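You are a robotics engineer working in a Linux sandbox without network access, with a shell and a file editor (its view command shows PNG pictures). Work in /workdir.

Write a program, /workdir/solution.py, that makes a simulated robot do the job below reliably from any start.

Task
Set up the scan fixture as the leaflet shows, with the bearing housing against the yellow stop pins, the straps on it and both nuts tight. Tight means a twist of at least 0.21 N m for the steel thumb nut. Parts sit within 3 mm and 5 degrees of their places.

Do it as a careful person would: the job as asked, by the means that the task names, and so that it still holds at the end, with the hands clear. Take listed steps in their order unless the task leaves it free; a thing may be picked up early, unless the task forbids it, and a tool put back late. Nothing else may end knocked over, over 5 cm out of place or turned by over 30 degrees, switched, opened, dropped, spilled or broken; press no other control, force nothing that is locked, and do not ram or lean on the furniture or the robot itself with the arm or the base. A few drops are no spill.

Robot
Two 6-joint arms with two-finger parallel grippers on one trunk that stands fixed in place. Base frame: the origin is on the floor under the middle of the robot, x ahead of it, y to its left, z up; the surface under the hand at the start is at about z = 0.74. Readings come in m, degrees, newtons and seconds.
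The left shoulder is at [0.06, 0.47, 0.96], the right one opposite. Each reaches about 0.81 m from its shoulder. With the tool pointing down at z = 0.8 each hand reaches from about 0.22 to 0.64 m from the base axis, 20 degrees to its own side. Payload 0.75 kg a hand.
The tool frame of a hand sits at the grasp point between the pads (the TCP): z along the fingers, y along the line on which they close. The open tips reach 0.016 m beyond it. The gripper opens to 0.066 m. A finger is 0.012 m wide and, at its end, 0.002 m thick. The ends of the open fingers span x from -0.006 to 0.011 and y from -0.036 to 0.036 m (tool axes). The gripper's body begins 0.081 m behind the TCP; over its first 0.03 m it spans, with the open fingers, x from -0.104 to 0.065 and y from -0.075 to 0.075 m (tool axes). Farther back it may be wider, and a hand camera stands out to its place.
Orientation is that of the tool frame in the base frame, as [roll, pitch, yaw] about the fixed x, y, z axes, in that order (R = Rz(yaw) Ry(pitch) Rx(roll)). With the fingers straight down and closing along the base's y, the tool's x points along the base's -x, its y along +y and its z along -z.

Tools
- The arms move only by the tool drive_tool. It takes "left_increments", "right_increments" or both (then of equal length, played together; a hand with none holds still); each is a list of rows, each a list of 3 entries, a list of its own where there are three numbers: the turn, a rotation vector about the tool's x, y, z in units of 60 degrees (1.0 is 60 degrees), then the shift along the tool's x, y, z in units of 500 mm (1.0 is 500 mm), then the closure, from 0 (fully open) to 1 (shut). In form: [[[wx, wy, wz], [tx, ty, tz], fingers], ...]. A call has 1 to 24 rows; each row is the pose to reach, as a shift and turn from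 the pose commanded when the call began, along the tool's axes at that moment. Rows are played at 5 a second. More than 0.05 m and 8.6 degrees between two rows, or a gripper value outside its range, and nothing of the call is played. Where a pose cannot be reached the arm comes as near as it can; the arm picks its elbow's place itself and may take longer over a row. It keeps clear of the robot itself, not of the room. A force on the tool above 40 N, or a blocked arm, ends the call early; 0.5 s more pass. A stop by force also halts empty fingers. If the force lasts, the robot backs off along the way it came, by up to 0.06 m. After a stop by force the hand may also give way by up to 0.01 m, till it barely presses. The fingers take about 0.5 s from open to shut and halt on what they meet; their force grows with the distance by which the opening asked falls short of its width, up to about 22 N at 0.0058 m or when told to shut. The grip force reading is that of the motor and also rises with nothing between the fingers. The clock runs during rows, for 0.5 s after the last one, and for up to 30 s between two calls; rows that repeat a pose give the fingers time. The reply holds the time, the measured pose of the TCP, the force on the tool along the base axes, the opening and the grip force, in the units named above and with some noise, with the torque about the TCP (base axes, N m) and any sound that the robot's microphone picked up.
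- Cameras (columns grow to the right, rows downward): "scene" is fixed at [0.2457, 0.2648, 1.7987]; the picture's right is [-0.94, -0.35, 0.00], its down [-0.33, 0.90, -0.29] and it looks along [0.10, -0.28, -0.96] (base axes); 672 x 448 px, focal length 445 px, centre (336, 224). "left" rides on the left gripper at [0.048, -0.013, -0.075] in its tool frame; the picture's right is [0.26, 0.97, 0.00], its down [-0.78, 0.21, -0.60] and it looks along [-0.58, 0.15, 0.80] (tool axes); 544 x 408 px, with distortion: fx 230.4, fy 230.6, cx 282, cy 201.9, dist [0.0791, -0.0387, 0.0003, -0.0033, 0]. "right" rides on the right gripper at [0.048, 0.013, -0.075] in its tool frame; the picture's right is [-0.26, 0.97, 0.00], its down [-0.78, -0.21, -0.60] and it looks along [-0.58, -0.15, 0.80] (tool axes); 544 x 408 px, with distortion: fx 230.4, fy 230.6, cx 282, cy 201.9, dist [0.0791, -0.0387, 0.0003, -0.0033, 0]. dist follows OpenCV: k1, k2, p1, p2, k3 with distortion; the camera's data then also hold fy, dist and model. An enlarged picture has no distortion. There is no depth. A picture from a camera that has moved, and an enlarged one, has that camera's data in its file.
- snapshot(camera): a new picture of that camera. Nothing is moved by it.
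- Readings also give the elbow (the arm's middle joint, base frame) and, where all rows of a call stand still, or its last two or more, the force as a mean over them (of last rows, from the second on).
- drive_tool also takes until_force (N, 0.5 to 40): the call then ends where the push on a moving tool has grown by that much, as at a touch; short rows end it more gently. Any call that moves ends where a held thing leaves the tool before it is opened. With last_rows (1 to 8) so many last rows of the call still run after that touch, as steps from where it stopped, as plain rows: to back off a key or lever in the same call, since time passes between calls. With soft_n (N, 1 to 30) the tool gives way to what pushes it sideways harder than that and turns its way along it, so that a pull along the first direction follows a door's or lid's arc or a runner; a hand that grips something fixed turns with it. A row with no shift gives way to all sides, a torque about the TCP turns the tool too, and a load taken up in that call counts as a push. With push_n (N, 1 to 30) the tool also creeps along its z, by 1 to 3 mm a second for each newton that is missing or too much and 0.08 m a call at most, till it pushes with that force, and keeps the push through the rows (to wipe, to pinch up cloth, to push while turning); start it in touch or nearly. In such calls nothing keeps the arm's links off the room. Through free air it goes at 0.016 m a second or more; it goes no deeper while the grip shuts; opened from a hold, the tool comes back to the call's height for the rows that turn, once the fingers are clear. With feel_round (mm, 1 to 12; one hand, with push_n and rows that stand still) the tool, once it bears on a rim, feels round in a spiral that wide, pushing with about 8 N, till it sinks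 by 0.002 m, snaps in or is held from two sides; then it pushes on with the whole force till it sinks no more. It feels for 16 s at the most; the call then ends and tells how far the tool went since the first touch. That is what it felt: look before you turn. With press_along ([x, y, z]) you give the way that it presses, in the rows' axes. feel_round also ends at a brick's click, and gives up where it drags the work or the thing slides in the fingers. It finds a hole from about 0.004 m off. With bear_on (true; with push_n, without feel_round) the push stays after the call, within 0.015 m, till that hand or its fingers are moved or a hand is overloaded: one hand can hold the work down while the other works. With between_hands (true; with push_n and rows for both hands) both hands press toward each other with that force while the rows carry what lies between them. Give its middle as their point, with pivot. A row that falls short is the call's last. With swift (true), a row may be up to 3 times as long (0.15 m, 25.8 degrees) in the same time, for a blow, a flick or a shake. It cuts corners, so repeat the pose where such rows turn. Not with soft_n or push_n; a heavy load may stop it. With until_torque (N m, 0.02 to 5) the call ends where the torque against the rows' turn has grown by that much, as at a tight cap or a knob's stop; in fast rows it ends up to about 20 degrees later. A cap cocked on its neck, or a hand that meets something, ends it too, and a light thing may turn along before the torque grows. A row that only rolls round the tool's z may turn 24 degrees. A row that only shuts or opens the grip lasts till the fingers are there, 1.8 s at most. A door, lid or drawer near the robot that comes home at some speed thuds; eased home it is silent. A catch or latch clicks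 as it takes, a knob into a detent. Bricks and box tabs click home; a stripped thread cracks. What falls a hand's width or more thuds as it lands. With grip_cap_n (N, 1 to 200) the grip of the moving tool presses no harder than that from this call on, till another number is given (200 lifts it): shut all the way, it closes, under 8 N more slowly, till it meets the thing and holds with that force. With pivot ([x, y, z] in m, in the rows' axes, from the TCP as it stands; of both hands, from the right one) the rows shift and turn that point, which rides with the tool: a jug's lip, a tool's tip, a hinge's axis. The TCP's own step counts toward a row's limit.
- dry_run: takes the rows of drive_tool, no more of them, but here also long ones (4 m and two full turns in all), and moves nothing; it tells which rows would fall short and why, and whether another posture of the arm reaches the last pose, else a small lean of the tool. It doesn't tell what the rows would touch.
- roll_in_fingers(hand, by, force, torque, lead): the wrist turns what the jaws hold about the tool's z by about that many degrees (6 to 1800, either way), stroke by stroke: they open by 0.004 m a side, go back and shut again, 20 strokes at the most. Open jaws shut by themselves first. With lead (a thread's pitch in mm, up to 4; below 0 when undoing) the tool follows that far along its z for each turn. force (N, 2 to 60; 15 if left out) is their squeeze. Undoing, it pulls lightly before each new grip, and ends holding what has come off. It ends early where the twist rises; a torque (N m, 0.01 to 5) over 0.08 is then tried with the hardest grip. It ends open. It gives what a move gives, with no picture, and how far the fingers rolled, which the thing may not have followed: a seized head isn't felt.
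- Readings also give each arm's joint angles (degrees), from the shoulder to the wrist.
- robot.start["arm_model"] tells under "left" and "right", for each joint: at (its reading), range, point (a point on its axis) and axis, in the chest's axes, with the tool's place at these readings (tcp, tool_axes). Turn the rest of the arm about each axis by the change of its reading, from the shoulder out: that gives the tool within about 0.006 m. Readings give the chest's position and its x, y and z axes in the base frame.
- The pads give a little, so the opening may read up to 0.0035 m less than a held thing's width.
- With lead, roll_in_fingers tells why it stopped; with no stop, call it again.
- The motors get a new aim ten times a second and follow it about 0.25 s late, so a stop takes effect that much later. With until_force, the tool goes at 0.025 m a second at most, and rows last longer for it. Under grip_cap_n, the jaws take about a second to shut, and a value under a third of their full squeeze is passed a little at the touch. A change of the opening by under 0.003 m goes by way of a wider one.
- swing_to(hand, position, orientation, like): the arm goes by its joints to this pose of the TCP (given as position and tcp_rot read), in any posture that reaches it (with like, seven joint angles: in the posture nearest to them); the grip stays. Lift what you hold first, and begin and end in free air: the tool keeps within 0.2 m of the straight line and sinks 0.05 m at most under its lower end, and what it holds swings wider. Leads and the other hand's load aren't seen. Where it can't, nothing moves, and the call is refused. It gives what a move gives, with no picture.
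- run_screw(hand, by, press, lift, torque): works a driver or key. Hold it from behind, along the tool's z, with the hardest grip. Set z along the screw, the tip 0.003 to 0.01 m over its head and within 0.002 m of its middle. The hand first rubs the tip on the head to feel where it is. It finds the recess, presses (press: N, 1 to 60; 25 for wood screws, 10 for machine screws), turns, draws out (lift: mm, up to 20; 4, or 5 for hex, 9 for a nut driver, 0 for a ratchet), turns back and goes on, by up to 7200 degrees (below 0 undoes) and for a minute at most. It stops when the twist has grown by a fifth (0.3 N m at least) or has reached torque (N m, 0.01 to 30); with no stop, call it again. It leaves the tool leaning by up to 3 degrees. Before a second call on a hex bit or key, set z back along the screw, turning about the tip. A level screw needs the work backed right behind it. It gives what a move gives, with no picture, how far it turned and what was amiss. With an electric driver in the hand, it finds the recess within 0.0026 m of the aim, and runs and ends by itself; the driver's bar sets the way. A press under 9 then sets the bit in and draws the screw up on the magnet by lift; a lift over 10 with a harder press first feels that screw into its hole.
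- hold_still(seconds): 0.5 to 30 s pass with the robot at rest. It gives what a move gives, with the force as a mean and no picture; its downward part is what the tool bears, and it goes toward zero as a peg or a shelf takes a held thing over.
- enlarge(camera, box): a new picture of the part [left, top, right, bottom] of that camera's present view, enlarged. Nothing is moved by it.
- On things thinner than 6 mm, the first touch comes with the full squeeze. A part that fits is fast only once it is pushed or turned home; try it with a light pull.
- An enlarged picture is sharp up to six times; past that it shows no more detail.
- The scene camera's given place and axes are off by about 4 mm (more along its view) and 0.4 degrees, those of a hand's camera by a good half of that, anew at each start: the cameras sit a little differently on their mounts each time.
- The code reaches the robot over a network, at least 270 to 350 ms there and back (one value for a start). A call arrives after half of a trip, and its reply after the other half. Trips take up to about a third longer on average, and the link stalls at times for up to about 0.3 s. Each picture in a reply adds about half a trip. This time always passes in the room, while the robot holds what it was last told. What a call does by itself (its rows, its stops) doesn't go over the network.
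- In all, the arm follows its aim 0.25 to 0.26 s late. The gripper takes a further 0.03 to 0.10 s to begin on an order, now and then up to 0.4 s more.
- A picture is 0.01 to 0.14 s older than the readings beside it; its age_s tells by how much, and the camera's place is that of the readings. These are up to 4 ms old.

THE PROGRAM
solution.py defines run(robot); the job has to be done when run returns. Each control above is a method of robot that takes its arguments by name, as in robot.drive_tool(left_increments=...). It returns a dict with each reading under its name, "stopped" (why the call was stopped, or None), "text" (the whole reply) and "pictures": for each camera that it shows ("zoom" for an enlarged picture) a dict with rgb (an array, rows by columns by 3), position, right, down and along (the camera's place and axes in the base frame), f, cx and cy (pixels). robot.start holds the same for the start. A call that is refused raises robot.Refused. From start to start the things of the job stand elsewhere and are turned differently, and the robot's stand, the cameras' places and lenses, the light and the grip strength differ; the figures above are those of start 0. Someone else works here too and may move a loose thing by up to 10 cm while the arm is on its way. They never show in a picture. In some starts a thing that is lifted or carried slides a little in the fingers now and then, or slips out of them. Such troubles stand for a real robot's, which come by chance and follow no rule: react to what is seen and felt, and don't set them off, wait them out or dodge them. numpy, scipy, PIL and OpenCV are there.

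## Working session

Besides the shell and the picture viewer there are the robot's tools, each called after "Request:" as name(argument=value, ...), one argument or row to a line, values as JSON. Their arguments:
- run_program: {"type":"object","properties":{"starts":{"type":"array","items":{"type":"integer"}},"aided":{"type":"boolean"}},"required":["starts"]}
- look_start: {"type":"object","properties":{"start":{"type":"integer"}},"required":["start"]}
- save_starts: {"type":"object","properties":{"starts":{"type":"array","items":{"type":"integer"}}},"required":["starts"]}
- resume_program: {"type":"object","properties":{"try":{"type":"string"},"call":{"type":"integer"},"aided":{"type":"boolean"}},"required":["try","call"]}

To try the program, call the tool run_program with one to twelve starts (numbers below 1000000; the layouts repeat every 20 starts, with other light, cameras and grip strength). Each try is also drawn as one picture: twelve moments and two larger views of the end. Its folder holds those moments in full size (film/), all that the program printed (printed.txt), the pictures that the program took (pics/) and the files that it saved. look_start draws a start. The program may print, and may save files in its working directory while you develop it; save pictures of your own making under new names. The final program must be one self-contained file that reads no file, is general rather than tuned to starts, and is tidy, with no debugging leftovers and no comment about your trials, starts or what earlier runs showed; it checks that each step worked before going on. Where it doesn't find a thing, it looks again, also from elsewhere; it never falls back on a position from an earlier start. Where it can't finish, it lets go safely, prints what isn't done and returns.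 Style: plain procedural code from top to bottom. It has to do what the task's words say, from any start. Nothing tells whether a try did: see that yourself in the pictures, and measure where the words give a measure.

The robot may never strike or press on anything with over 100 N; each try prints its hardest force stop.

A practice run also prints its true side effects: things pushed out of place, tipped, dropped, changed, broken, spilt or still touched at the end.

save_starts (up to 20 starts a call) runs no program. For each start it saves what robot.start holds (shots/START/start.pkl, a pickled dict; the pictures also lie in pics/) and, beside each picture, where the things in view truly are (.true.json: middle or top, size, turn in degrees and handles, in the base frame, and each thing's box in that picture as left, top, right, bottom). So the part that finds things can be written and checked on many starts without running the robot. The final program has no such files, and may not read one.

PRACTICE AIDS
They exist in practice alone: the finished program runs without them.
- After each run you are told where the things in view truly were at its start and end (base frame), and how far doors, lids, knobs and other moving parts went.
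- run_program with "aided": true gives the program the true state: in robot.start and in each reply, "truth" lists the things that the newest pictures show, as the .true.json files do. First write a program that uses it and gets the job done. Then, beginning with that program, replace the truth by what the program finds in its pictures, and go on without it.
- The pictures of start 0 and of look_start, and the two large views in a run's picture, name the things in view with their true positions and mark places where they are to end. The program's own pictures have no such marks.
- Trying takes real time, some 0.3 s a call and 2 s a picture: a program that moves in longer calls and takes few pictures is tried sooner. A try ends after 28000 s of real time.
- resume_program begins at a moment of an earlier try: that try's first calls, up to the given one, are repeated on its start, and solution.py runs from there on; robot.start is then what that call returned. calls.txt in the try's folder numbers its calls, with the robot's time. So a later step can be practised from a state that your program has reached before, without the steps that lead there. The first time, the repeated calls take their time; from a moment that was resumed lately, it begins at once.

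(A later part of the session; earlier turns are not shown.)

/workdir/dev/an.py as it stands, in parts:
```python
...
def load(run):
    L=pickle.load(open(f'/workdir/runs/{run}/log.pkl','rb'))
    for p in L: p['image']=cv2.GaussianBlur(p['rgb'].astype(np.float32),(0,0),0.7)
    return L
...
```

View /tmp/h.png

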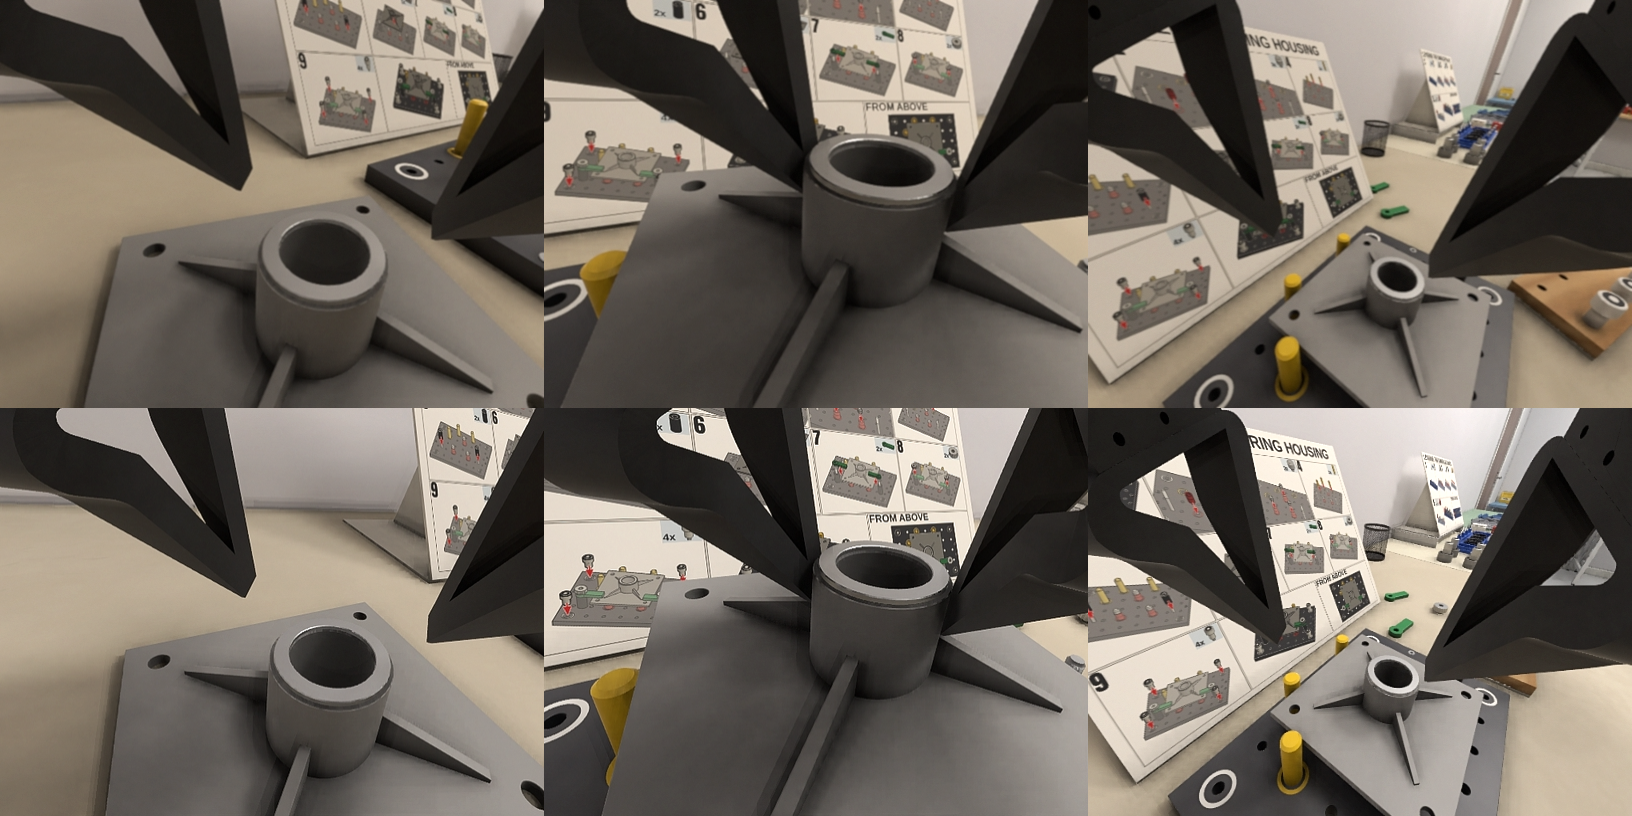

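```bash
cd /workdir; for s in 5 6 7 10 11 13 28 29 32 36; do echo == $s; awk '/checkpoint .*housing/{f=1} /checkpoint .*strap/{f=0} f' runs/018_start$s/trace.txt | awk '/hop/{n++; last=$0; if(n==1) first=$0} / housing \[/ && !/found/ && !/take/{print n " hops; " last; print "         " $0; n=0} /stopped|TROUBLE|SOUND|no grip/{print}' | sed 's/  */ /g' | cut -c1-170; done
```

```text
== 5
3 hops; 625.0 hop [ 0.34 -0.27 0.66] 0.01 [-1.15 -0.12 -1.16] [2.8, -2.6, 6.2]
 636.1 housing [561.05 0.5 793.72] -0.15 [-0.75 0. -0.55] 0.75 [([0.559, 0.001, 0.814], -90.0, 0)]
== 6
3 hops; 661.0 hop [-0.62 0.77 2.23] -0.08 [-0.18 -1.12 -0.07] [-10.1, 11.1, 4.3]
 671.8 housing [561.59 -0.36 793.71] 88.78 [-2.07 1.56 -0.37] 0.66 [([0.559, 0.0, 0.814], -91.0, 0)]
6 hops; 702.0 hop [-0.45 0.05 -0.03] -0.12 [-0.52 -0.34 -0.35] [-2.1, 2.4, 5.2]
 712.7 housing [561.09 0.89 793.68] 88.56 [-1.7 0.46 0.31] 0.66 [([0.559, 0.001, 0.814], -91.0, 0)]
7 hops; 746.7 hop [0.12 0.8 0.06] 0.17 [-0.82 -1.26 -1.06] [-7.1, 6.2, 4.1]
 757.5 housing [563.84 0.35 793.7 ] 88.66 [-4.39 0.87 -2.52] 0.64 [([0.561, 0.001, 0.814], -91.0, 0)]
2 hops; 773.5 hop [-0.2 0.52 0.42] -0.11 [-0.61 -0.97 -0.45] [-7.5, 9.0, 5.4]
 784.5 housing [559.54 2.37 793.67] 89.51 [ 0.53 -1.63 1.22] 0.67 [([0.557, 0.003, 0.814], -91.0, 0)]
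3 hops; 804.0 hop [-0.2 -0.38 0.03] 0.2 [-0.36 -0.17 -0.64] [-8.5, 9.0, 4.5]
 815.0 housing [561.43 0.29 793.68] 88.43 [-2.15 1.14 0.04] 0.68 [([0.559, 0.001, 0.814], -92.0, 0)]
2 hops; 830.8 hop [-0.21 -0.03 -0.06] -0.2 [-0.83 -0.24 -0.55] [-5.8, 5.0, 5.8]
 841.3 housing [559.05 1.64 793.66] 84.21 [-2.93 2.49 5.14] 0.61 [([0.556, 0.002, 0.814], -96.0, 0)]
 850.8 TROUBLE the housing does not come to lie against the pins
== 7
8 hops; 741.9 hop [0.05 0.09 1.03] 0.24 [-0.81 -0.57 -1.16] [-6.3, 5.8, 5.1]
 752.6 housing [559.85 1.57 793.68] 89.71 [ 0.36 -0.97 0.76] 0.63 [([0.557, 0.002, 0.814], -90.0, 0)]
8 hops; 793.3 hop [0.5 0.9 0.15] 0.08 [-1.17 -1.36 -1.28] [-5.1, 4.9, 4.6]
 803.8 housing [560.87 2.22 793.67] 86.12 [-3.21 0.65 2.2 ] 0.58 [([0.558, 0.003, 0.814], -94.0, 0)]
9 hops; 847.0 hop [-0.94 0.5 0.01] -0.01 [ 0.09 -0.77 0.1 ] [1.6, -2.4, 6.6]
 857.9 housing [559.79 1.85 793.69] 90.85 [ 1.17 -2.06 -0.02] 0.58 [([0.558, 0.002, 0.814], -89.0, 0)]
3 hops; 876.9 hop [-0.08 -0.06 -0.26] 0.15 [-0.67 -0.27 -0.89] [-1.0, 1.9, 5.1]
 887.5 housing [562.96 -0.26 793.64] 90.43 [-2.26 0.38 -2.86] 0.55 [([0.56, 0.0, 0.814], -90.0, 0)]
3 hops; 907.6 hop [ 0.11 -0.1 -0.21] -0.04 [-1.08 -0.37 -1.02] [-8.3, 7.9, 5.9]
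 918.2 housing [559.66 1.56 793.66] 88.44 [-0.33 -0.09 1.84] 0.64 [([0.557, 0.002, 0.814], -92.0, 0)]
2 hops; 933.4 hop [-0.14 0.54 -0.29] -0.14 [-0.84 -0.86 -0.65] [-2.2, 2.4, 5.4]
 944.0 housing [560.45 1.4 793.67] 85.97 [-2.96 1.59 2.66] 0.59 [([0.558, 0.002, 0.814], -94.0, 0)]
 953.4 TROUBLE the housing does not come to lie against the pins
== 10
2 hops; 693.0 hop [0.06 0.31 0.25] 0.29 [-0.62 -0.96 -1.03] [-9.7, 8.4, 2.9]
 703.6 housing [561.61 0.49 793.67] -0.44 [-1.51 0.2 -0.9 ] 0.71 [([0.559, 0.001, 0.814], -90.0, 0)]
6 hops; 733.6 hop [-0.25 0.73 -0.2 ] -0.01 [-0.61 -1.17 -0.6 ] [-6.8, 6.2, 4.5]
 744.2 housing [560.14 1.11 793.69] -1.04 [-0.45 0. 0.99] 0.73 [([0.558, 0.001, 0.814], -91.0, 0)]
3 hops; 765.7 hop [-0.25 0.04 -0.06] 0.13 [-0.4 -0.54 -0.58] [-9.4, 8.5, 4.6]
 776.3 housing [561.5 0.52 793.69] -0.05 [-1.14 -0.09 -1.07] 0.68 [([0.559, 0.001, 0.814], -90.0, 0)]
== 11
2 hops; 568.8 hop [-0.14 0.38 0.82] 0.24 [-0.45 -0.88 -0.79] [-7.4, 6.5, 4.7]
 579.2 housing [560.65 1.36 793.73] 0.37 [-0. -1.21 -0.51] 0.67 [([0.558, 0.002, 0.814], -90.0, 0)]
== 13
4 hops; 636.8 hop [0.23 0.08 1.23] -0.05 [-1.07 -0.54 -1. ] [-10.3, 7.6, 4.2]
 647.5 housing [560.52 0.93 793.7 ] -0.11 [-0.2 -0.45 -0.04] 0.67 [([0.558, 0.002, 0.814], -90.0, 0)]
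== 28
14 hops; 670.7 hop [-0.62 0.45 0.73] 0.32 [ 0.22 -1.13 -0.23] [-6.4, 5.6, 3.9]
 681.3 housing [560.39 1.43 793.64] 88.93 [-0.73 -0.3 0.77] 0.68 [([0.558, 0.002, 0.814], -91.0, 0)]
4 hops; 706.7 hop [-0.27 -0.36 -0.03] 0.04 [-0.68 -0.08 -0.74] [-1.5, 1.4, 5.2]
 717.3 housing [560.45 -0.05 793.69] 88.86 [-0.86 1.22 0.72] 0.69 [([0.558, 0.0, 0.814], -91.0, 0)]
4 hops; 745.8 hop [0.11 0.31 0.03] 0.07 [-1.06 -0.6 -1.18] [6.1, -6.2, 7.7]
 757.0 housing [559.97 1.38 793.67] 86.51 [-2.07 1.31 2.8 ] 0.65 [([0.557, 0.002, 0.814], -94.0, 0)]
2 hops; 776.1 hop [-0.26 -0.15 -0.05] -0.09 [-0.72 -0.18 -0.6 ] [-6.2, 7.7, 6.3]
 787.3 housing [560.78 1.15 793.71] 90.3 [-0.18 -0.96 -0.6 ] 0.64 [([0.558, 0.001, 0.814], -90.0, 0)]
== 29
8 hops; 686.2 hop [-0.22 -0.37 2.66] 0.17 [-0.58 -0.09 -0.82] [-5.2, 5.5, 4.5]
 697.7 housing [560.01 0.76 793.69] 90.47 [ 0.71 -0.69 0.05] 0.75 [([0.558, 0.001, 0.814], -90.0, 0)]
11 hops; 748.0 hop [-1.05 0.96 -0.04] 0.06 [ 0.35 -1.36 0.26] [-12.7, 10.2, 4.7]
 759.5 housing [559.11 2.94 793.69] 89.4 [ 0.89 -2.12 1.74] 0.73 [([0.557, 0.003, 0.814], -91.0, 0)]
5 hops; 786.0 hop [-0.83 0.67 0.34] 0.08 [ 0.02 -1.08 -0.09] [-6.8, 5.6, 4.5]
 797.5 housing [560.67 0.83 793.7 ] 89.37 [-0.7 0. 0.18] 0.72 [([0.558, 0.001, 0.814], -91.0, 0)]
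== 32
 640.1 stopped left stopped in row 5 (left hand): the force on the tool passed its limit at 40 N (the readings are from after the stop); the commanded pose is now the mea
5 hops; 672.7 hop [ 0.12 -0. 1.49] 0.12 [-0.75 -0.56 -0.92] [-8.3, 9.3, 4.1]
 683.3 housing [560.21 0.83 793.64] 89.11 [-0.43 0.18 0.81] 0.69 [([0.558, 0.001, 0.814], -91.0, 0)]
6 hops; 714.0 hop [-0.75 0.07 -0.16] -0.12 [-0.2 -0.4 -0.03] [0.2, -0.2, 5.8]
 724.7 housing [559.16 1.14 793.67] 86.68 [-1.15 1.49 3.49] 0.63 [([0.557, 0.002, 0.814], -93.0, 0)]
3 hops; 743.8 hop [ 0.31 -0.05 0.07] -0.0 [-1.19 -0.27 -1.19] [-8.7, 7.4, 4.8]
 754.5 housing [560.81 1.25 793.69] 87.41 [-2.24 0.84 1.38] 0.62 [([0.558, 0.002, 0.814], -93.0, 0)]
5 hops; 780.9 hop [0.03 0.57 0.06] 0.23 [-0.74 -1.12 -1.07] [-6.0, 6.1, 5.8]
 791.8 housing [561.05 1.83 793.68] 87.17 [-2.64 0.4 1.32] 0.62 [([0.559, 0.002, 0.814], -93.0, 0)]
6 hops; 828.2 hop [-0.42 -0.13 0.1 ] -0.05 [-0.64 -0.16 -0.58] [1.6, -0.9, 8.4]
 838.9 housing [560.19 1.11 793.61] 89.56 [-0.09 -0.41 0.53] 0.66 [([0.558, 0.002, 0.814], -91.0, 0)]
== 36
4 hops; 618.9 hop [ 0.2 -0.23 1.91] 0.15 [-0.97 -0.27 -1.17] [-5.3, 5.3, 4.1]
 629.8 housing [562.84 -0.23 793.7 ] -0.31 [-2.66 0.83 -2.23] 0.7 [([0.56, 0.0, 0.814], -90.0, 0)]
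5 hops; 659.8 hop [-0.25 0.84 -0.07] -0.09 [-0.7 -1.07 -0.57] [-3.2, 2.7, 4.9]
 670.5 housing [561.52 2.12 793.7 ] -1.4 [-2.07 -0.81 -0.11] 0.69 [([0.559, 0.003, 0.814], -91.0, 0)]
4 hops; 693.4 hop [0.09 0.36 0.37] -0.05 [-1.12 -0.71 -1.05] [-2.9, 2.2, 5.5]
 704.1 housing [560.49 1.62 793.72] -3.51 [-2.59 1.05 2.31] 0.71 [([0.558, 0.002, 0.814], -94.0, 0)]
7 hops; 738.5 hop [-0.56 0.6 0.2 ] 0.13 [-0.29 -0.99 -0.48] [-3.6, 3.9, 6.5]
 749.4 housing [560.23 2.4 793.7 ] -0.68 [-0.28 -1.53 0.67] 0.71 [([0.558, 0.003, 0.814], -91.0, 0)]
2 hops; 766.4 hop [-0.44 -0.05 0.04] -0.32 [-0.49 -0.31 -0.05] [-7.8, 6.6, 6.4]
 777.3 housing [560.54 0.55 793.72] -2.68 [-2.07 1.61 1.66] 0.69 [([0.558, 0.001, 0.814], -93.0, 0)]
7 hops; 817.6 hop [ 0.1 -0.19 0.2 ] -0.34 [-1.38 0.01 -0.9 ] [-5.1, 4.0, 7.5]
 829.2 housing [560.67 1.19 793.73] -3.58 [-2.85 1.52 2.15] 0.69 [([0.558, 0.002, 0.814], -94.0, 0)]
 841.4 TROUBLE the housing does not come to lie against the pins
```

```bash
cd /workdir; for s in 13 10; do echo == $s; awk '/checkpoint .*strap/{f=1} /checkpoint .*post/{f=0} f' runs/018_start$s/trace.txt | grep -v "miss\|plate " | sed 's/  */ /g' | cut -c1-200; done
```

```text
== 13
 647.5 == checkpoint 12 (12, 'strap') call 332
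 663.6 take right strap lean 45 at [ 662.36 -201.11 739.96] moved [-0.06 1.75 -0.08] 0.7
 673.9 shut 22.6
 680.0 in hand [-0.43 -1.66 0.11] [ 0.06 -0.54 -0.48] 0.57
 680.0 in hand [-0.11 -1.75 0.03] [ 0.15 -1.04 -0.2 ] 0.65
 680.0 in hand [-0.52 -1.44 0.16] [ 0.08 -0.64 -0.05] 0.56
 680.0 in hand [-4.89 2.08 2.18] [ -0.02 22.16 -22.76] 0.34
 689.1 fed [-0.12 -0.09 -0.68] [3.9, 5.7, 3.6]
 696.8 fed [-1.21 -2.13 -0.01] [-12.4, -9.9, 5.2]
 698.6 in hand [ 0.37 0.3 -0.01] [ 0.12 -0.35 -0.31] 0.7
 698.6 in hand [0.4 0.32 0.02] [ 0.11 -0.42 -0.26] 0.66
 698.6 in hand [ 0.53 0.01 -0.09] [ 0.1 -0.47 -0.56] 0.68
 698.6 in hand [-4.47 0.85 1.65] [-0.06 3.34 -8.15] 0.47
 707.3 fed [ 0.5 -2.7 0.23] [-7.3, -7.2, 4.4]
 714.9 fed [ 1.17 -2.83 0.14] [-1.2, -1.0, 5.1]
 722.8 fed [-0.27 -1.73 -0.51] [-9.1, -9.1, 3.5]
 724.6 in hand [-0.04 0.15 0.13] [ 0.08 -0.68 -0. ] 0.64
 724.6 in hand [ 0.35 -0.03 -0.02] [ 0.13 -1.17 0.24] 0.66
 724.6 in hand [ 0.3 -0. -0. ] [ 0.12 -1.1 0.23] 0.65
 724.6 in hand [-1.78 1.94 -1.3 ] [ -0.05 18.44 -19.21] 0.41
 733.5 fed [-0.7 -0.91 0.13] [-3.9, -1.9, 4.1]
 741.3 fed [-0.06 -2.8 0.12] [-9.1, -10.3, 4.1]
 749.3 fed [-1.46 -1.19 -0.08] [7.9, 7.7, 4.6]
 751.2 in hand [-0.25 0.04 0.29] [ 0.11 -1.1 -0.63] 0.69
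 751.2 in hand [ 0.09 -0.07 0.15] [ 0.08 -1.37 0.21] 0.69
 751.2 in hand [ 0.18 -0.08 0.12] [ 0.09 -1.53 0.34] 0.68
 751.2 in hand [ 0.69 -0.4 -0.08] [ 0.1 -2.01 0.38] 0.64
 761.0 fed [-1.22 -6.42 0.78] [-4.0, -3.1, 3.7]
 769.9 fed [-1.96 -6.13 0.14] [1.5, 2.1, 3.1]
 779.4 fed [-3.98 -3.48 0.37] [-8.8, -9.2, 4.5]
 781.5 in hand [-1.27 0.82 -2.62] [ 0.05 -2.16 -1.14] 0.2
 781.5 in hand [-2.19 0.51 -5.47] [ 0.06 -0.14 -1. ] 0.68
 781.5 in hand [ 3.74 0.16 -7.28] [-0.04 0.87 -1.47] 0.46
 781.5 in hand [ 0.88 0.01 -6.53] [ 0.02 -0.44 -0.18] 0.65
 792.0 fed [-8.62 -8.48 -5.1 ] [1.8, 1.4, 2.5]
 794.9 pressed [-2.86 -3.71 17.11] [3.6, 3.5, 9.6]
 797.6 pressed [-3.15 -4.7 15.26] [-3.4, -2.8, 11.4]
 797.6 in hand [-0.09 0.51 -0.24] [ 0.01 -0.55 -1.3 ] 0.16
 797.6 in hand [ 2.13 -0.04 5.04] [ -0.02 -1.85 -10.63] 0.26
 797.6 in hand [ 0.49 -0.51 6.25] [ 0.01 -5.12 -7.56] 0.33
 797.6 in hand [ 5.67 -0.76 7.35] [ 0.01 -25.74 -0.41] 0.66
 797.6 held off [ 0.79 22.61 27.47]
 800.7 in hand [-1.4 0.59 1.56] [-0.1 -0.44 -0.92] 0.54
 800.7 in hand [-1.49 0.73 2.04] [-0.08 -1.94 -0.31] 0.61
 800.7 in hand [-2.2 0.93 2.7 ] [-0.03 -1.34 -0.51] 0.64
 800.7 in hand [-1.42 0.66 2.02] [-0.02 -2.47 0.51] 0.59
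 844.0 fed [-60.6 -74.58 -12.4 ] [7.7, 7.8, 0.6]
 851.5 pressed [-58.99 -70.63 -6.22] [-3.1, -3.6, 1.3]
 851.5 in hand [-0.44 -0.07 -0.06] [-0.03 -0.3 0.1 ] 0.73
 851.5 held off [92.41 -6.28 0.23]
 861.0 in hand [ 0.48 -0.23 0.13] [-0.04 0.16 -0.14] 0.68
 861.0 in hand [ 1.1 -0.35 -0.22] [-0.01 -2.1 1.33] 0.61
 861.0 in hand [ 0.99 -0.22 0.06] [-0.04 -1.97 0.7 ] 0.63
 861.0 in hand [ 1.13 -0.35 -0.22] [-0.01 -2.27 1.4 ] 0.62
 861.0 TROUBLE the strap does not go in
 866.1 == checkpoint 13 (13, 'strap') call 424
 880.1 take right strap lean 21 at [ 669.84 -312.79 739.95] moved [-0.13 0.43 0.06] 0.71
 890.6 shut 22.7
 899.4 in hand [-1.56 -1.26 -0.85] [ 0.01 -0.03 -0.54] 0.3
 899.4 in hand [-1.16 -1.14 -1.16] [ 0.01 -0.66 -13.26] 0.54
 899.4 in hand [-1.74 -0.13 0.62] [ 0.03 -5.65 -10.21] 0.4
 899.4 in hand [-0.88 -1.22 -1.29] [ -0.03 -2.7 -12.06] 0.55
 903.4 pressed [-1.28 -0.4 -0.7 ] [-5.2, -4.3, 3.4]
 907.6 sits [-0.25 -2.06 0.03] [-0. 0. -1.54] 0.71
 917.5 take right strap lean 6 at [339.75 -32.06 740.03] moved [ 0.16 -1.04 -0.08] 0.85
 924.7 shut 22.7
 934.0 in hand [-0.2 -1.17 0.37] [ 0. 0.07 -0.53] 0.76
 944.0 fed [-0.67 -0.63 -3.05] [-5.4, -5.1, 1.1]
 946.8 pressed [-0.7 -0.62 1.53] [-4.5, -2.8, 5.8]
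 948.6 pressed [-0.56 -0.58 1.46] [-8.4, -6.5, 8.6]
 948.6 in hand [ 0.24 -0.18 -0.2 ] [ 0.01 -0.78 -0.89] 0.91
 948.6 held off [0.51 1.26 1.02]
 953.5 sits [-0.74 -0.17 1.25] [ 1.12 -0.35 -0.45] 0.81
 953.5 == checkpoint 14 (14, 'nut') call 463
 959.4 not there nut
 963.9 found nut [ 489.27 -471.06 740. ] 0.77
 969.2 take right nut lean 0 at [ 549.81 -309.03 740. ] moved [-0.98 1.11 -0.01] 0.63
 978.0 shut 26.8
 985.4 in hand [-0.3 -0.59 -0.17] [-0. 0.4 0. ] 0.69
 985.4 in hand [-0.51 -0.57 -0.1 ] [-0.01 1.07 0. ] 0.73
 985.4 in hand [-0.52 -0.59 -0.18] [-0.01 1.17 0. ] 0.72
 985.4 in hand [-0.71 -0.5 0.09] [-0.01 1.54 0. ] 0.73
 989.3 pressed [-0.7 -2.23 0.24] [-0.7, 0.5, 7.4]
 993.7 sits [-0.1 -1.95 0.02] [-0. 0. 0.] 0.75
1003.8 take left nut lean 3 at [379.9 -1.95 740.02] moved [-0.06 1.28 -0. ] 0.65
1011.1 shut 26.7
1016.4 in hand [-0.64 -0.75 -0.33] [ 0. 0.18 -0. ] 0.8
1025.6 fed [-0.65 0.32 -7.86] [-4.1, 2.8, 0.7]
1025.6 in hand [ 0.21 -0.16 0.13] [ 0.03 0.21 -0. ] 0.83
1025.6 held off [0.6 7.98 0.38]
1035.2 shut 26.9
1040.3 stroke -148 0.07 0.0266 [ 0.1 0.76 21.43]
1048.1 shut 26.4
1054.3 stroke -148 0.07 0.0264 [ 0.51 0.56 22.34]
1063.3 shut 26.7
1068.0 stroke -148 0.08 0.0266 [ 1.48 0.55 20.34]
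1074.5 shut 26.5
1080.7 stroke -148 0.12 0.0265 [ 0.18 0.76 20.83]
1089.1 shut 26.8
1095.0 stroke -148 0.11 0.0267 [ 1.68 0.56 20.56]
1104.8 shut 26.3
1111.5 stroke -149 0.14 0.0264 [-0.1 0.66 22.34]
1124.6 shut 26.9
1130.9 stroke -148 0.11 0.0269 [-0.2 0.65 22.14]
1140.7 shut 26.5
1143.2 stopped left stopped in row 8 (left hand): the torque grew by the amount asked; the commanded pose is now the measured one
1143.2 stroke 12 -0.32 0.026 [-3.48 2.16 21.01]
1154.0 shut 26.5
1162.6 bite [0. 0.33 0.35 0.28 0.26 0.36 0.36 0.28] [-6.67 -0.89 25.15] [6.4, -5.0, 1.7] []
1168.6 shut 26.1
1176.1 bite [0. 0.22 0.33 0.4 0.31 0.29 0.22] [-8.87 -0.79 21.85] [7.1, -5.1, 6.6] []
1185.0 shut 26.2
1191.3 bite [0. 0.24 0.27 0.37 0.37 0.31] [-8.48 -0.95 22.87] [9.8, -6.7, 1.3] []
1198.5 shut 25.7
1203.4 bite [0. 0.28 0.21 0.31 0.18] [-8.76 -0.95 22.09] [-9.5, 9.3, 1.6] []
1207.6 shut 25.8
1213.9 bite [0. 0.23 0.09 0.36 0.12 0.23] [-9.19 -0.69 21. ] [-9.3, 8.4, 0.7] []
1223.1 shut 26.1
1229.3 bite [0. 0.28 0.18 0.31 0.22 0.18] [-9.79 -0.79 20.79] [-17.3, 15.3, -0.4] []
1237.7 shut 26.3
1241.3 bite [0. 0.19 0.34 0.45] [-6.61 -0.6 22.85] [-8.9, 5.3, -0.2] []
1247.3 sits [ 0.01 -0.16 0.04] [-0.07 0.17 -0. ] 0.71
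1247.3 == checkpoint 15 (15, 'nut') call 628
1255.4 take right nut lean 3 at [ 489.27 -471.06 740. ] moved [-0.95 0.21 -0.01] 0.7
1263.1 shut 26.4
1269.3 in hand [ 0.55 -0.38 -0.22] [0.01 0.4 0. ] 0.82
1278.4 fed [-1.12 -0.72 -4.85] [2.0, 1.0, 1.3]
1278.4 in hand [-0.22 0.01 -0.64] [ 0.01 0.18 -0. ] 0.79
1278.4 held off [ 1.55 10.21 0.25]
1293.2 shut 26.8
1299.0 stroke 148 0.07 0.0268 [-0.8 -1.43 23.06]
1311.8 shut 26.1
1318.1 stroke 148 0.12 0.0261 [-1.06 -2.84 21.94]
1331.2 shut 26.7
1335.1 stroke 148 0.12 0.0267 [-1.06 -3.03 21.6 ]
1348.2 shut 26.3
1352.0 stroke 148 0.06 0.0266 [-1.19 -3.48 17.8 ]
1376.6 shut 26.4
1381.7 stroke 148 0.1 0.0264 [-1.21 -3.52 18.65]
1406.1 shut 26.4
1411.4 stroke 149 0.07 0.0263 [-1.15 -2.39 19.61]
1425.1 shut 26.5
1430.6 stroke 148 0.11 0.0265 [-1.16 -3.77 18.26]
1455.8 shut 26.7
1459.2 stopped right stopped in row 7 (right hand): the torque grew by the amount asked; the commanded pose is now the measured one
1459.2 stroke -36 -0.27 0.0266 [-0.34 1.81 17.79]
1473.5 shut 26.2
1478.4 bite [0. 0.24 0.34 0.4 0.45] [-5.77 -0.7 23.75] [-9.0, -7.6, 0.1] []
1486.3 shut 26.0
1491.2 bite [0. 0.26 0.26 0.28 0.55] [-6.54 -0.37 21.63] [10.6, 7.3, 1.6] []
1497.4 sits [-0.06 0.27 0.48] [-0.47 0.05 -0. ] 0.64
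== 10
 776.3 == checkpoint 12 (12, 'strap') call 399
 790.9 take right strap lean 45 at [ 686.39 -200.07 739.97] moved [ 1. 1.54 -0.16] 0.82
 798.0 shut 22.7
 804.2 in hand [ 1.15 -1. 0.09] [ 0.13 -1.18 -5.41] 0.69
 804.2 in hand [ 1.23 -1.39 0.05] [ 0.12 -1.01 -6.23] 0.79
 813.0 fed [ 0.62 1.49 -4.78] [-8.8, -8.7, 1.5]
 815.8 pressed [0.55 1.06 0.43] [-3.0, 0.9, 1.7]
 815.8 in hand [0.06 0.56 0.22] [ 0.01 0.03 -0.42] 0.8
 815.8 held off [1.26 0.65 1.14]
 820.5 sits [0.03 0.05 0.13] [-0.08 -0.38 -2.13] 0.85
 820.5 == checkpoint 13 (13, 'strap') call 419
 829.1 take right strap lean 15 at [ 660.4 -326.67 739.97] moved [0.52 0.79 0.08] 0.94
 839.0 shut 22.0
 849.1 in hand [-0.11 -0.14 0.35] [-0.03 -0.04 2.95] 0.88
 858.2 fed [-0.88 -0.59 -4.98] [-1.6, -0.6, 1.8]
 861.1 pressed [-0.62 -0.23 0.59] [-0.5, 0.8, 9.1]
 861.1 in hand [-0.29 -0.19 0.32] [-0.01 0.28 0.07] 0.86
 861.1 held off [0.58 0.9 0.42]
 866.0 sits [-0.45 -0.21 0.87] [-0.46 0.28 -7.34] 0.9
 877.8 SITS AGAIN [-0.68 -0.39 0.56] [-0.57 0.75 -7.24] 0.87
 882.6 take right strap lean 8 at [ 519.32 -100.39 800.36] moved [0.11 0.19 0.05] 0.92
 893.3 shut 22.8
 898.0 in hand [-0.15 -0.56 0.39] [-0.01 -0.1 -4.88] 0.76
 906.5 fed [-0.58 -0.63 -5.43] [-6.1, -4.8, 1.3]
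 909.3 pressed [-0.38 -0.48 0.35] [2.8, 0.5, 10.3]
 909.3 in hand [-0.02 0.08 0.2 ] [-0. 0.23 -1.44] 0.86
 909.3 held off [0.68 0.55 1.53]
 914.2 sits [-0.36 -0.38 0.82] [-0.53 0.02 -1.7 ] 0.87
 914.2 == checkpoint 14 (14, 'nut') call 469
 919.3 take right nut lean 0 at [ 518.79 -223.27 739.99] moved [ 0.51 -0.74 -0.01] 0.77
 926.6 shut 26.4
 933.6 in hand [-1.2 -0.1 -0.88] [ 0. 0.2 -0. ] 0.85
 937.1 pressed [-1.99 -1.73 -0.78] [-5.8, -6.5, 5.0]
 941.3 sits [-1.23 -0.93 0.01] [-0. -0. 0.] 0.72
 951.4 not there nut
 960.3 found nut [388.54 69.45 740. ] 0.74
 970.2 take left nut lean 3 at [388.56 69.27 739.99] moved [-0.01 0.75 -0.02] 0.71
 976.0 shut 26.4
 981.0 in hand [ 0.86 -0.57 0.15] [-0. 0.28 0. ] 0.75
 989.6 fed [-0.99 0.63 -7.32] [-5.1, 4.1, 0.4]
 989.6 in hand [ 0.23 0.23 -0.4 ] [0. 0.25 0. ] 0.78
 989.6 held off [0.95 7.98 0.26]
 997.1 shut 26.7
1002.1 stroke -148 0.08 0.0267 [ 1.66 -0.45 21.54]
1014.6 shut 26.7
1019.2 stroke -148 0.09 0.0267 [ 0.66 -0.65 21.69]
1030.6 shut 26.6
1037.2 stroke -148 0.04 0.0266 [ 0.55 -0.42 22.87]
1043.6 shut 26.7
1049.8 stroke -149 0.06 0.0267 [ 0.82 -0.41 22.75]
1060.4 shut 26.6
1065.8 stroke -148 0.08 0.0266 [ 1.14 -0.5 19.85]
1078.1 shut 26.7
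1083.2 stroke -148 0.08 0.0267 [-1.83 -0.22 19.94]
1091.1 shut 26.3
1094.9 stroke -148 0.08 0.0263 [-0.09 -0.38 18.15]
1102.8 shut 26.9
1105.7 stopped left stopped in row 6 (left hand): the torque grew by the amount asked; the commanded pose is now the measured one
1105.7 stroke 47 -0.22 0.0268 [ 0.88 0.09 20.93]
1117.0 shut 26.2
1119.4 bite [0. 0.38 0.45] [-4.04 -0.61 22.67] [7.1, -6.1, 1.7] []
1129.8 shut 26.4
1135.7 bite [0. 0.26 0.3 0.28 0.42 0.53] [-7.17 -0.54 22.39] [6.7, -4.3, 2.1] [([0.518, 0.1, 0.818], -50.0, 0)]
1141.5 sits [0.1 0.5 0.36] [ 0.11 -0.08 -0. ] 0.77
1141.5 == checkpoint 15 (15, 'nut') call 580
1150.1 take right nut lean 3 at [ 604.74 -324.11 740. ] moved [ 0.89 -0.86 -0.01] 0.69
1160.5 shut 25.4
1166.2 in hand [-0.15 -0.59 -0.13] [-0. 0.21 -0. ] 0.8
1175.0 fed [-1.15 -0.83 -1.68] [-4.5, -2.5, 4.9]
1182.4 fed [-0.75 -1.12 -3.59] [-2.1, -0.4, 2.1]
1182.4 in hand [ 0.17 0.47 -0.27] [-0.01 0.12 0. ] 0.84
1182.4 held off [ 1.13 11.83 0.06]
1204.4 shut 24.5
1207.3 stopped right stopped in row 5 (right hand): the torque grew by the amount asked; the commanded pose is now the measured one
1207.3 stroke -63 -0.11 0.0244 [-1.88 6.62 16.75]
1224.4 shut 25.3
1232.7 bite [0. 0.1 0.09 0.09 0.06 0.07 0.11 0.07] [-5.81 -0.22 21.1 ] [11.1, 9.0, -0.2] []
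1252.3 shut 26.5
1256.1 stroke 148 0.11 0.0265 [-0.19 0.4 20.72]
1269.2 shut 26.6
1273.4 stroke 148 0.08 0.0266 [ 0.14 0.57 24.5 ]
1280.2 shut 26.4
1285.6 stroke 148 0.09 0.0265 [ 0.09 0.62 22.78]
1299.1 shut 26.9
1304.1 stroke 148 0.04 0.0268 [-0.04 0.08 22.21]
1315.6 shut 26.2
1319.8 stroke 148 0.09 0.0262 [-0.32 -0.99 19.03]
1331.2 shut 27.1
1335.0 stroke 148 0.06 0.0271 [ 0.26 0.47 20.84]
1347.6 shut 26.4
1352.6 stopped right stopped in row 15 (right hand): the torque grew by the amount asked; the commanded pose is now the measured one
1352.6 stroke 146 -0.32 0.0267 [-0.57 -1.28 17.93]
1367.8 shut 25.6
1370.2 bite [0. 0.37 0.53] [-5.99 -0.47 23.31] [3.1, 3.1, 0.5] []
1380.5 shut 26.0
1382.9 bite [0. 0.32 0.48] [-6.02 -0.37 20.66] [3.9, 4.4, -0.1] []
1388.7 sits [-0.21 -0.34 0.38] [-0.01 0.01 -0. ] 0.72
```

```bash
cd /workdir; awk '/checkpoint 15/{f=1} /checkpoint .*post/{f=0} f' runs/018_start13/trace.txt | sed 's/  */ /g' | cut -c1-120 | sed -n 12,75p; python - <<'E'
import pickle, numpy as np
np.set_printoptions(precision=2,suppress=True,linewidth=190)
C=pickle.load(open('runs/018_start13/calls.pkl','rb'))
for c in C:
    if 1345<c['t']<1408: print(round(c['t'],1),np.degrees(c['aim']),np.degrees(c['q']-c['aim']),np.degrees(c['bias']),c['force'],round(c['opening']*1000,1))
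E
```

```text
1278.4 in hand [-0.22 0.01 -0.64] [ 0.01 0.18 -0. ] 0.79
1278.4 held off [ 1.55 10.21 0.25]
1285.2 miss [-2.04 -3.54 0.85]
1287.1 miss [-1.99 -3. -2.16]
1288.7 miss [-2.68 -3.5 -1.12]
1290.3 miss [-3.49 -3.33 -0.89]
1293.2 shut 26.8
1299.0 stroke 148 0.07 0.0268 [-0.8 -1.43 23.06]
1304.4 miss [-2.09 -0.4 1.88]
1305.9 miss [-2.98 -1.14 0.3 ]
1307.4 miss [-3.46 -0.75 -1.14]
1308.9 miss [-2.74 -1.34 -3.88]
1311.8 shut 26.1
1318.1 stroke 148 0.12 0.0261 [-1.06 -2.84 21.94]
1323.5 miss [-1.83 -1.92 -1.75]
1325.0 miss [-3.09 -2.54 -3.89]
1326.7 miss [-3.63 -3.17 -1.37]
1328.3 miss [-4.19 -4.34 -4.63]
1331.2 shut 26.7
1335.1 stroke 148 0.12 0.0267 [-1.06 -3.03 21.6 ]
1340.7 miss [-2.43 -2.61 -1.29]
1342.2 miss [-2.91 -3.23 -1.23]
1343.9 miss [-2.54 -2.45 -0.22]
1345.6 miss [-2.57 -2.47 -0.22]
1348.2 shut 26.3
1352.0 stroke 148 0.06 0.0266 [-1.19 -3.48 17.8 ]
1368.7 miss [-2.92 -0.68 10.73]
1370.8 miss [-2.8 -0.44 3.19]
1372.4 miss [-3.11 -0.96 1.87]
1373.9 miss [-2.51 -1.18 2.68]
1376.6 shut 26.4
1381.7 stroke 148 0.1 0.0264 [-1.21 -3.52 18.65]
1398.3 miss [-3.31 -2.12 5.69]
1400.0 miss [-4.33 -2.25 2.39]
1401.6 miss [-3.48 -2.3 1.63]
1403.2 miss [-3.8 -1.42 0.06]
1406.1 shut 26.4
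1411.4 stroke 149 0.07 0.0263 [-1.15 -2.39 19.61]
1416.7 miss [-2.91 -2.31 -2.3 ]
1418.4 miss [-2.96 -2.21 -4.81]
1420.0 miss [-3.71 -2.83 -5.1 ]
1421.6 miss [-3.06 -3.28 -2.28]
1425.1 shut 26.5
1430.6 stroke 148 0.11 0.0265 [-1.16 -3.77 18.26]
1447.3 miss [-0.27 -2.24 10.71]
1449.2 miss [-1.38 -2.31 3.68]
1450.7 miss [-2.81 -3.45 -3.53]
1452.3 miss [-2.97 -3.92 -1.83]
1455.8 shut 26.7
1459.2 stopped right stopped in row 7 (right hand): the torque grew by the amount asked; the commanded pose is now the m
1459.2 stroke -36 -0.27 0.0266 [-0.34 1.81 17.79]
1467.8 miss [-2.93 -1.97 -2.89]
1469.4 miss [-1.54 -0.66 -1.71]
1470.8 miss [-1.15 -0.6 -0.7 ]
1472.2 miss [-0.08 1. 1.65]
1473.5 shut 26.2
1478.4 bite [0. 0.24 0.34 0.4 0.45] [-5.77 -0.7 23.75] [-9.0, -7.6, 0.1] []
1481.7 miss [-2.12 1.47 -1.1 ]
1483.1 miss [-1.21 -0.68 -0.23]
1484.5 miss [0.27 0.45 0.09]
1486.3 shut 26.0
1491.2 bite [0. 0.26 0.26 0.28 0.55] [-6.54 -0.37 21.63] [10.6, 7.3, 1.6] []
1497.4 sits [-0.06 0.27 0.48] [-0.47 0.05 -0. ] 0.64
1345.6 [  38.03   64.53   23.91    1.54   92.75 -149.16] [-0.24 -1.65  5.57  0.01 -2.86 -0.21] [-0.15 -0.69  0.69 -0.01 -0.69 -0.19] [-2.0, -1.7, 0.1] 41.8
1347.0 [  38.04   64.53   23.91    1.53   92.75 -149.16] [-0.24 -1.82  6.61  0.03 -3.45 -0.22] [-0.16 -0.69  0.69  0.   -0.69 -0.2 ] [1.1, 0.5, -1.2] 41.8
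1348.2 [  38.04   64.53   23.91    1.53   92.75 -149.16] [-0.   -1.8   6.5  -0.01 -3.56 -0.2 ] [-0.17 -0.69  0.69  0.02 -0.69 -0.2 ] [0.5, 0.4, -0.3] 26.3
1352.0 [ 38.04  64.53  23.91   1.53  92.75 148.97] [-0.25 -1.32  5.66 -0.11 -3.18 -0.83] [-0.17 -0.69  0.69  0.02 -0.69 -0.2 ] [-3.1, -2.9, 0.3] 26.6
1354.0 [ 38.04  64.53  23.91   1.53  92.75 148.97] [-0.23 -1.11  5.1  -0.15 -2.57 -0.36] [-0.17 -0.69  0.69  0.02 -0.69 -0.2 ] [-9.4, -7.9, -0.4] 41.5
1356.0 [ 37.98  63.96  19.     1.34  98.79 148.79] [-0.18 -1.69  6.3  -0.15 -3.14 -0.08] [-0.17 -0.69  0.69  0.02 -0.69 -0.2 ] [-9.0, -7.9, -1.3] 41.5
1361.6 [ 37.55  60.56  26.55   1.69  93.87 -17.88] [ 0.38 -1.76  4.85 -0.15 -2.29  0.61] [-0.17 -0.69  0.69  0.02 -0.69 -0.2 ] [-13.6, -9.2, -1.5] 41.5
1367.2 [  38.28   63.26   23.16    1.44   93.86 -149.41] [-0.27 -1.92  6.55 -0.22 -3.4   0.22] [-0.17 -0.69  0.69  0.02 -0.69 -0.2 ] [9.0, 6.2, 0.1] 41.5
1368.7 [  38.12   63.77   24.2     1.49   92.71 -149.26] [-0.07 -2.43  6.23 -0.25 -3.1   0.08] [-0.17 -0.69  0.69  0.02 -0.69 -0.2 ] [-10.6, -8.3, -0.6] 41.5
1370.8 [  37.9    64.53   23.91    1.57   92.75 -149.26] [ 0.1  -1.14  3.89 -0.16 -1.76 -0.04] [-0.17 -0.69  0.69  0.02 -0.69 -0.2 ] [-10.0, -7.5, 0.1] 41.5
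1372.4 [  37.85   64.53   23.91    1.59   92.75 -149.23] [ 0.13 -1.12  4.11 -0.18 -1.83 -0.03] [-0.12 -0.69  0.69 -0.01 -0.69 -0.18] [-11.4, -9.5, -0.1] 41.5
1373.9 [  37.81   64.53   23.91    1.62   92.75 -149.29] [ 0.13 -1.04  3.79 -0.22 -1.65  0.01] [-0.08 -0.69  0.69 -0.04 -0.69 -0.15] [-12.4, -9.0, -1.0] 41.5
1375.3 [  37.8    64.53   23.91    1.66   92.75 -149.3 ] [ 0.13 -1.46  5.69 -0.25 -2.84 -0.06] [-0.05 -0.69  0.69 -0.07 -0.69 -0.13] [-3.6, -2.0, -1.7] 41.5
1376.6 [  37.8    64.53   23.91    1.66   92.75 -149.3 ] [ 0.21 -1.6   5.98 -0.07 -3.18 -0.07] [-0.02 -0.69  0.69 -0.1  -0.69 -0.13] [7.6, 6.8, 0.3] 26.4
1381.7 [ 37.8   64.53  23.91   1.66  92.75 148.97] [-0.07 -1.37  5.61 -0.06 -3.08 -0.56] [-0.02 -0.69  0.69 -0.1  -0.69 -0.13] [-9.0, -7.3, 0.7] 26.4
1383.5 [ 37.8   64.53  23.91   1.66  92.75 148.97] [-0.05 -1.13  4.99 -0.11 -2.43 -0.49] [-0.02 -0.69  0.69 -0.1  -0.69 -0.13] [-11.6, -9.3, -0.7] 41.2
1385.6 [ 37.76  64.06  18.63   1.62  99.05 148.63] [-0.02 -1.86  8.76 -0.12 -4.26 -0.12] [-0.02 -0.69  0.69 -0.1  -0.69 -0.13] [0.0, -0.2, -2.5] 41.2
1391.2 [ 37.51  58.59  31.27   1.55  90.65 -17.92] [ 0.3  -2.08  5.56 -0.13 -2.75  0.44] [-0.02 -0.69  0.69 -0.1  -0.69 -0.13] [-13.8, -10.8, -0.2] 41.2
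1396.9 [  38.13   63.26   23.16    1.54   93.86 -149.49] [-0.21 -1.98  7.44 -0.16 -4.24  0.08] [-0.02 -0.69  0.69 -0.1  -0.69 -0.13] [13.2, 8.8, 0.4] 41.2
1398.3 [  37.97   63.77   24.2     1.61   92.71 -149.34] [-0.05 -2.53  7.4  -0.23 -3.92 -0.13] [-0.02 -0.69  0.69 -0.1  -0.69 -0.13] [-4.8, -3.8, -0.1] 41.2
1400.0 [  37.78   64.53   23.91    1.69   92.75 -149.15] [ 0.14 -2.38  6.51 -0.17 -3.03 -0.2 ] [-0.02 -0.69  0.69 -0.1  -0.69 -0.13] [-13.5, -8.8, -0.1] 41.2
1401.6 [  37.76   64.53   23.91    1.64   92.75 -149.24] [ 0.15 -2.31  6.51 -0.25 -3.26 -0.12] [ 0.   -0.69  0.69 -0.1  -0.69 -0.12] [-5.3, -4.3, 0.4] 41.2
1403.2 [  37.74   64.53   23.91    1.72   92.75 -149.24] [ 0.17 -1.51  5.24 -0.08 -2.51  0.08] [ 0.02 -0.69  0.69 -0.13 -0.69 -0.12] [-10.3, -6.8, -0.5] 41.2
1404.9 [  37.72   64.53   23.91    1.6    92.75 -149.4 ] [ 0.19 -1.41  5.42 -0.18 -3.03  0.24] [ 0.05 -0.69  0.69 -0.09 -0.69 -0.06] [4.4, 3.3, -0.4] 41.2
1406.1 [  37.72   64.53   23.91    1.6    92.75 -149.4 ] [ 0.28 -1.51  5.61 -0.11 -3.03  0.23] [ 0.07 -0.69  0.69 -0.12 -0.69  0.  ] [9.9, 7.5, 0.9] 26.4
```

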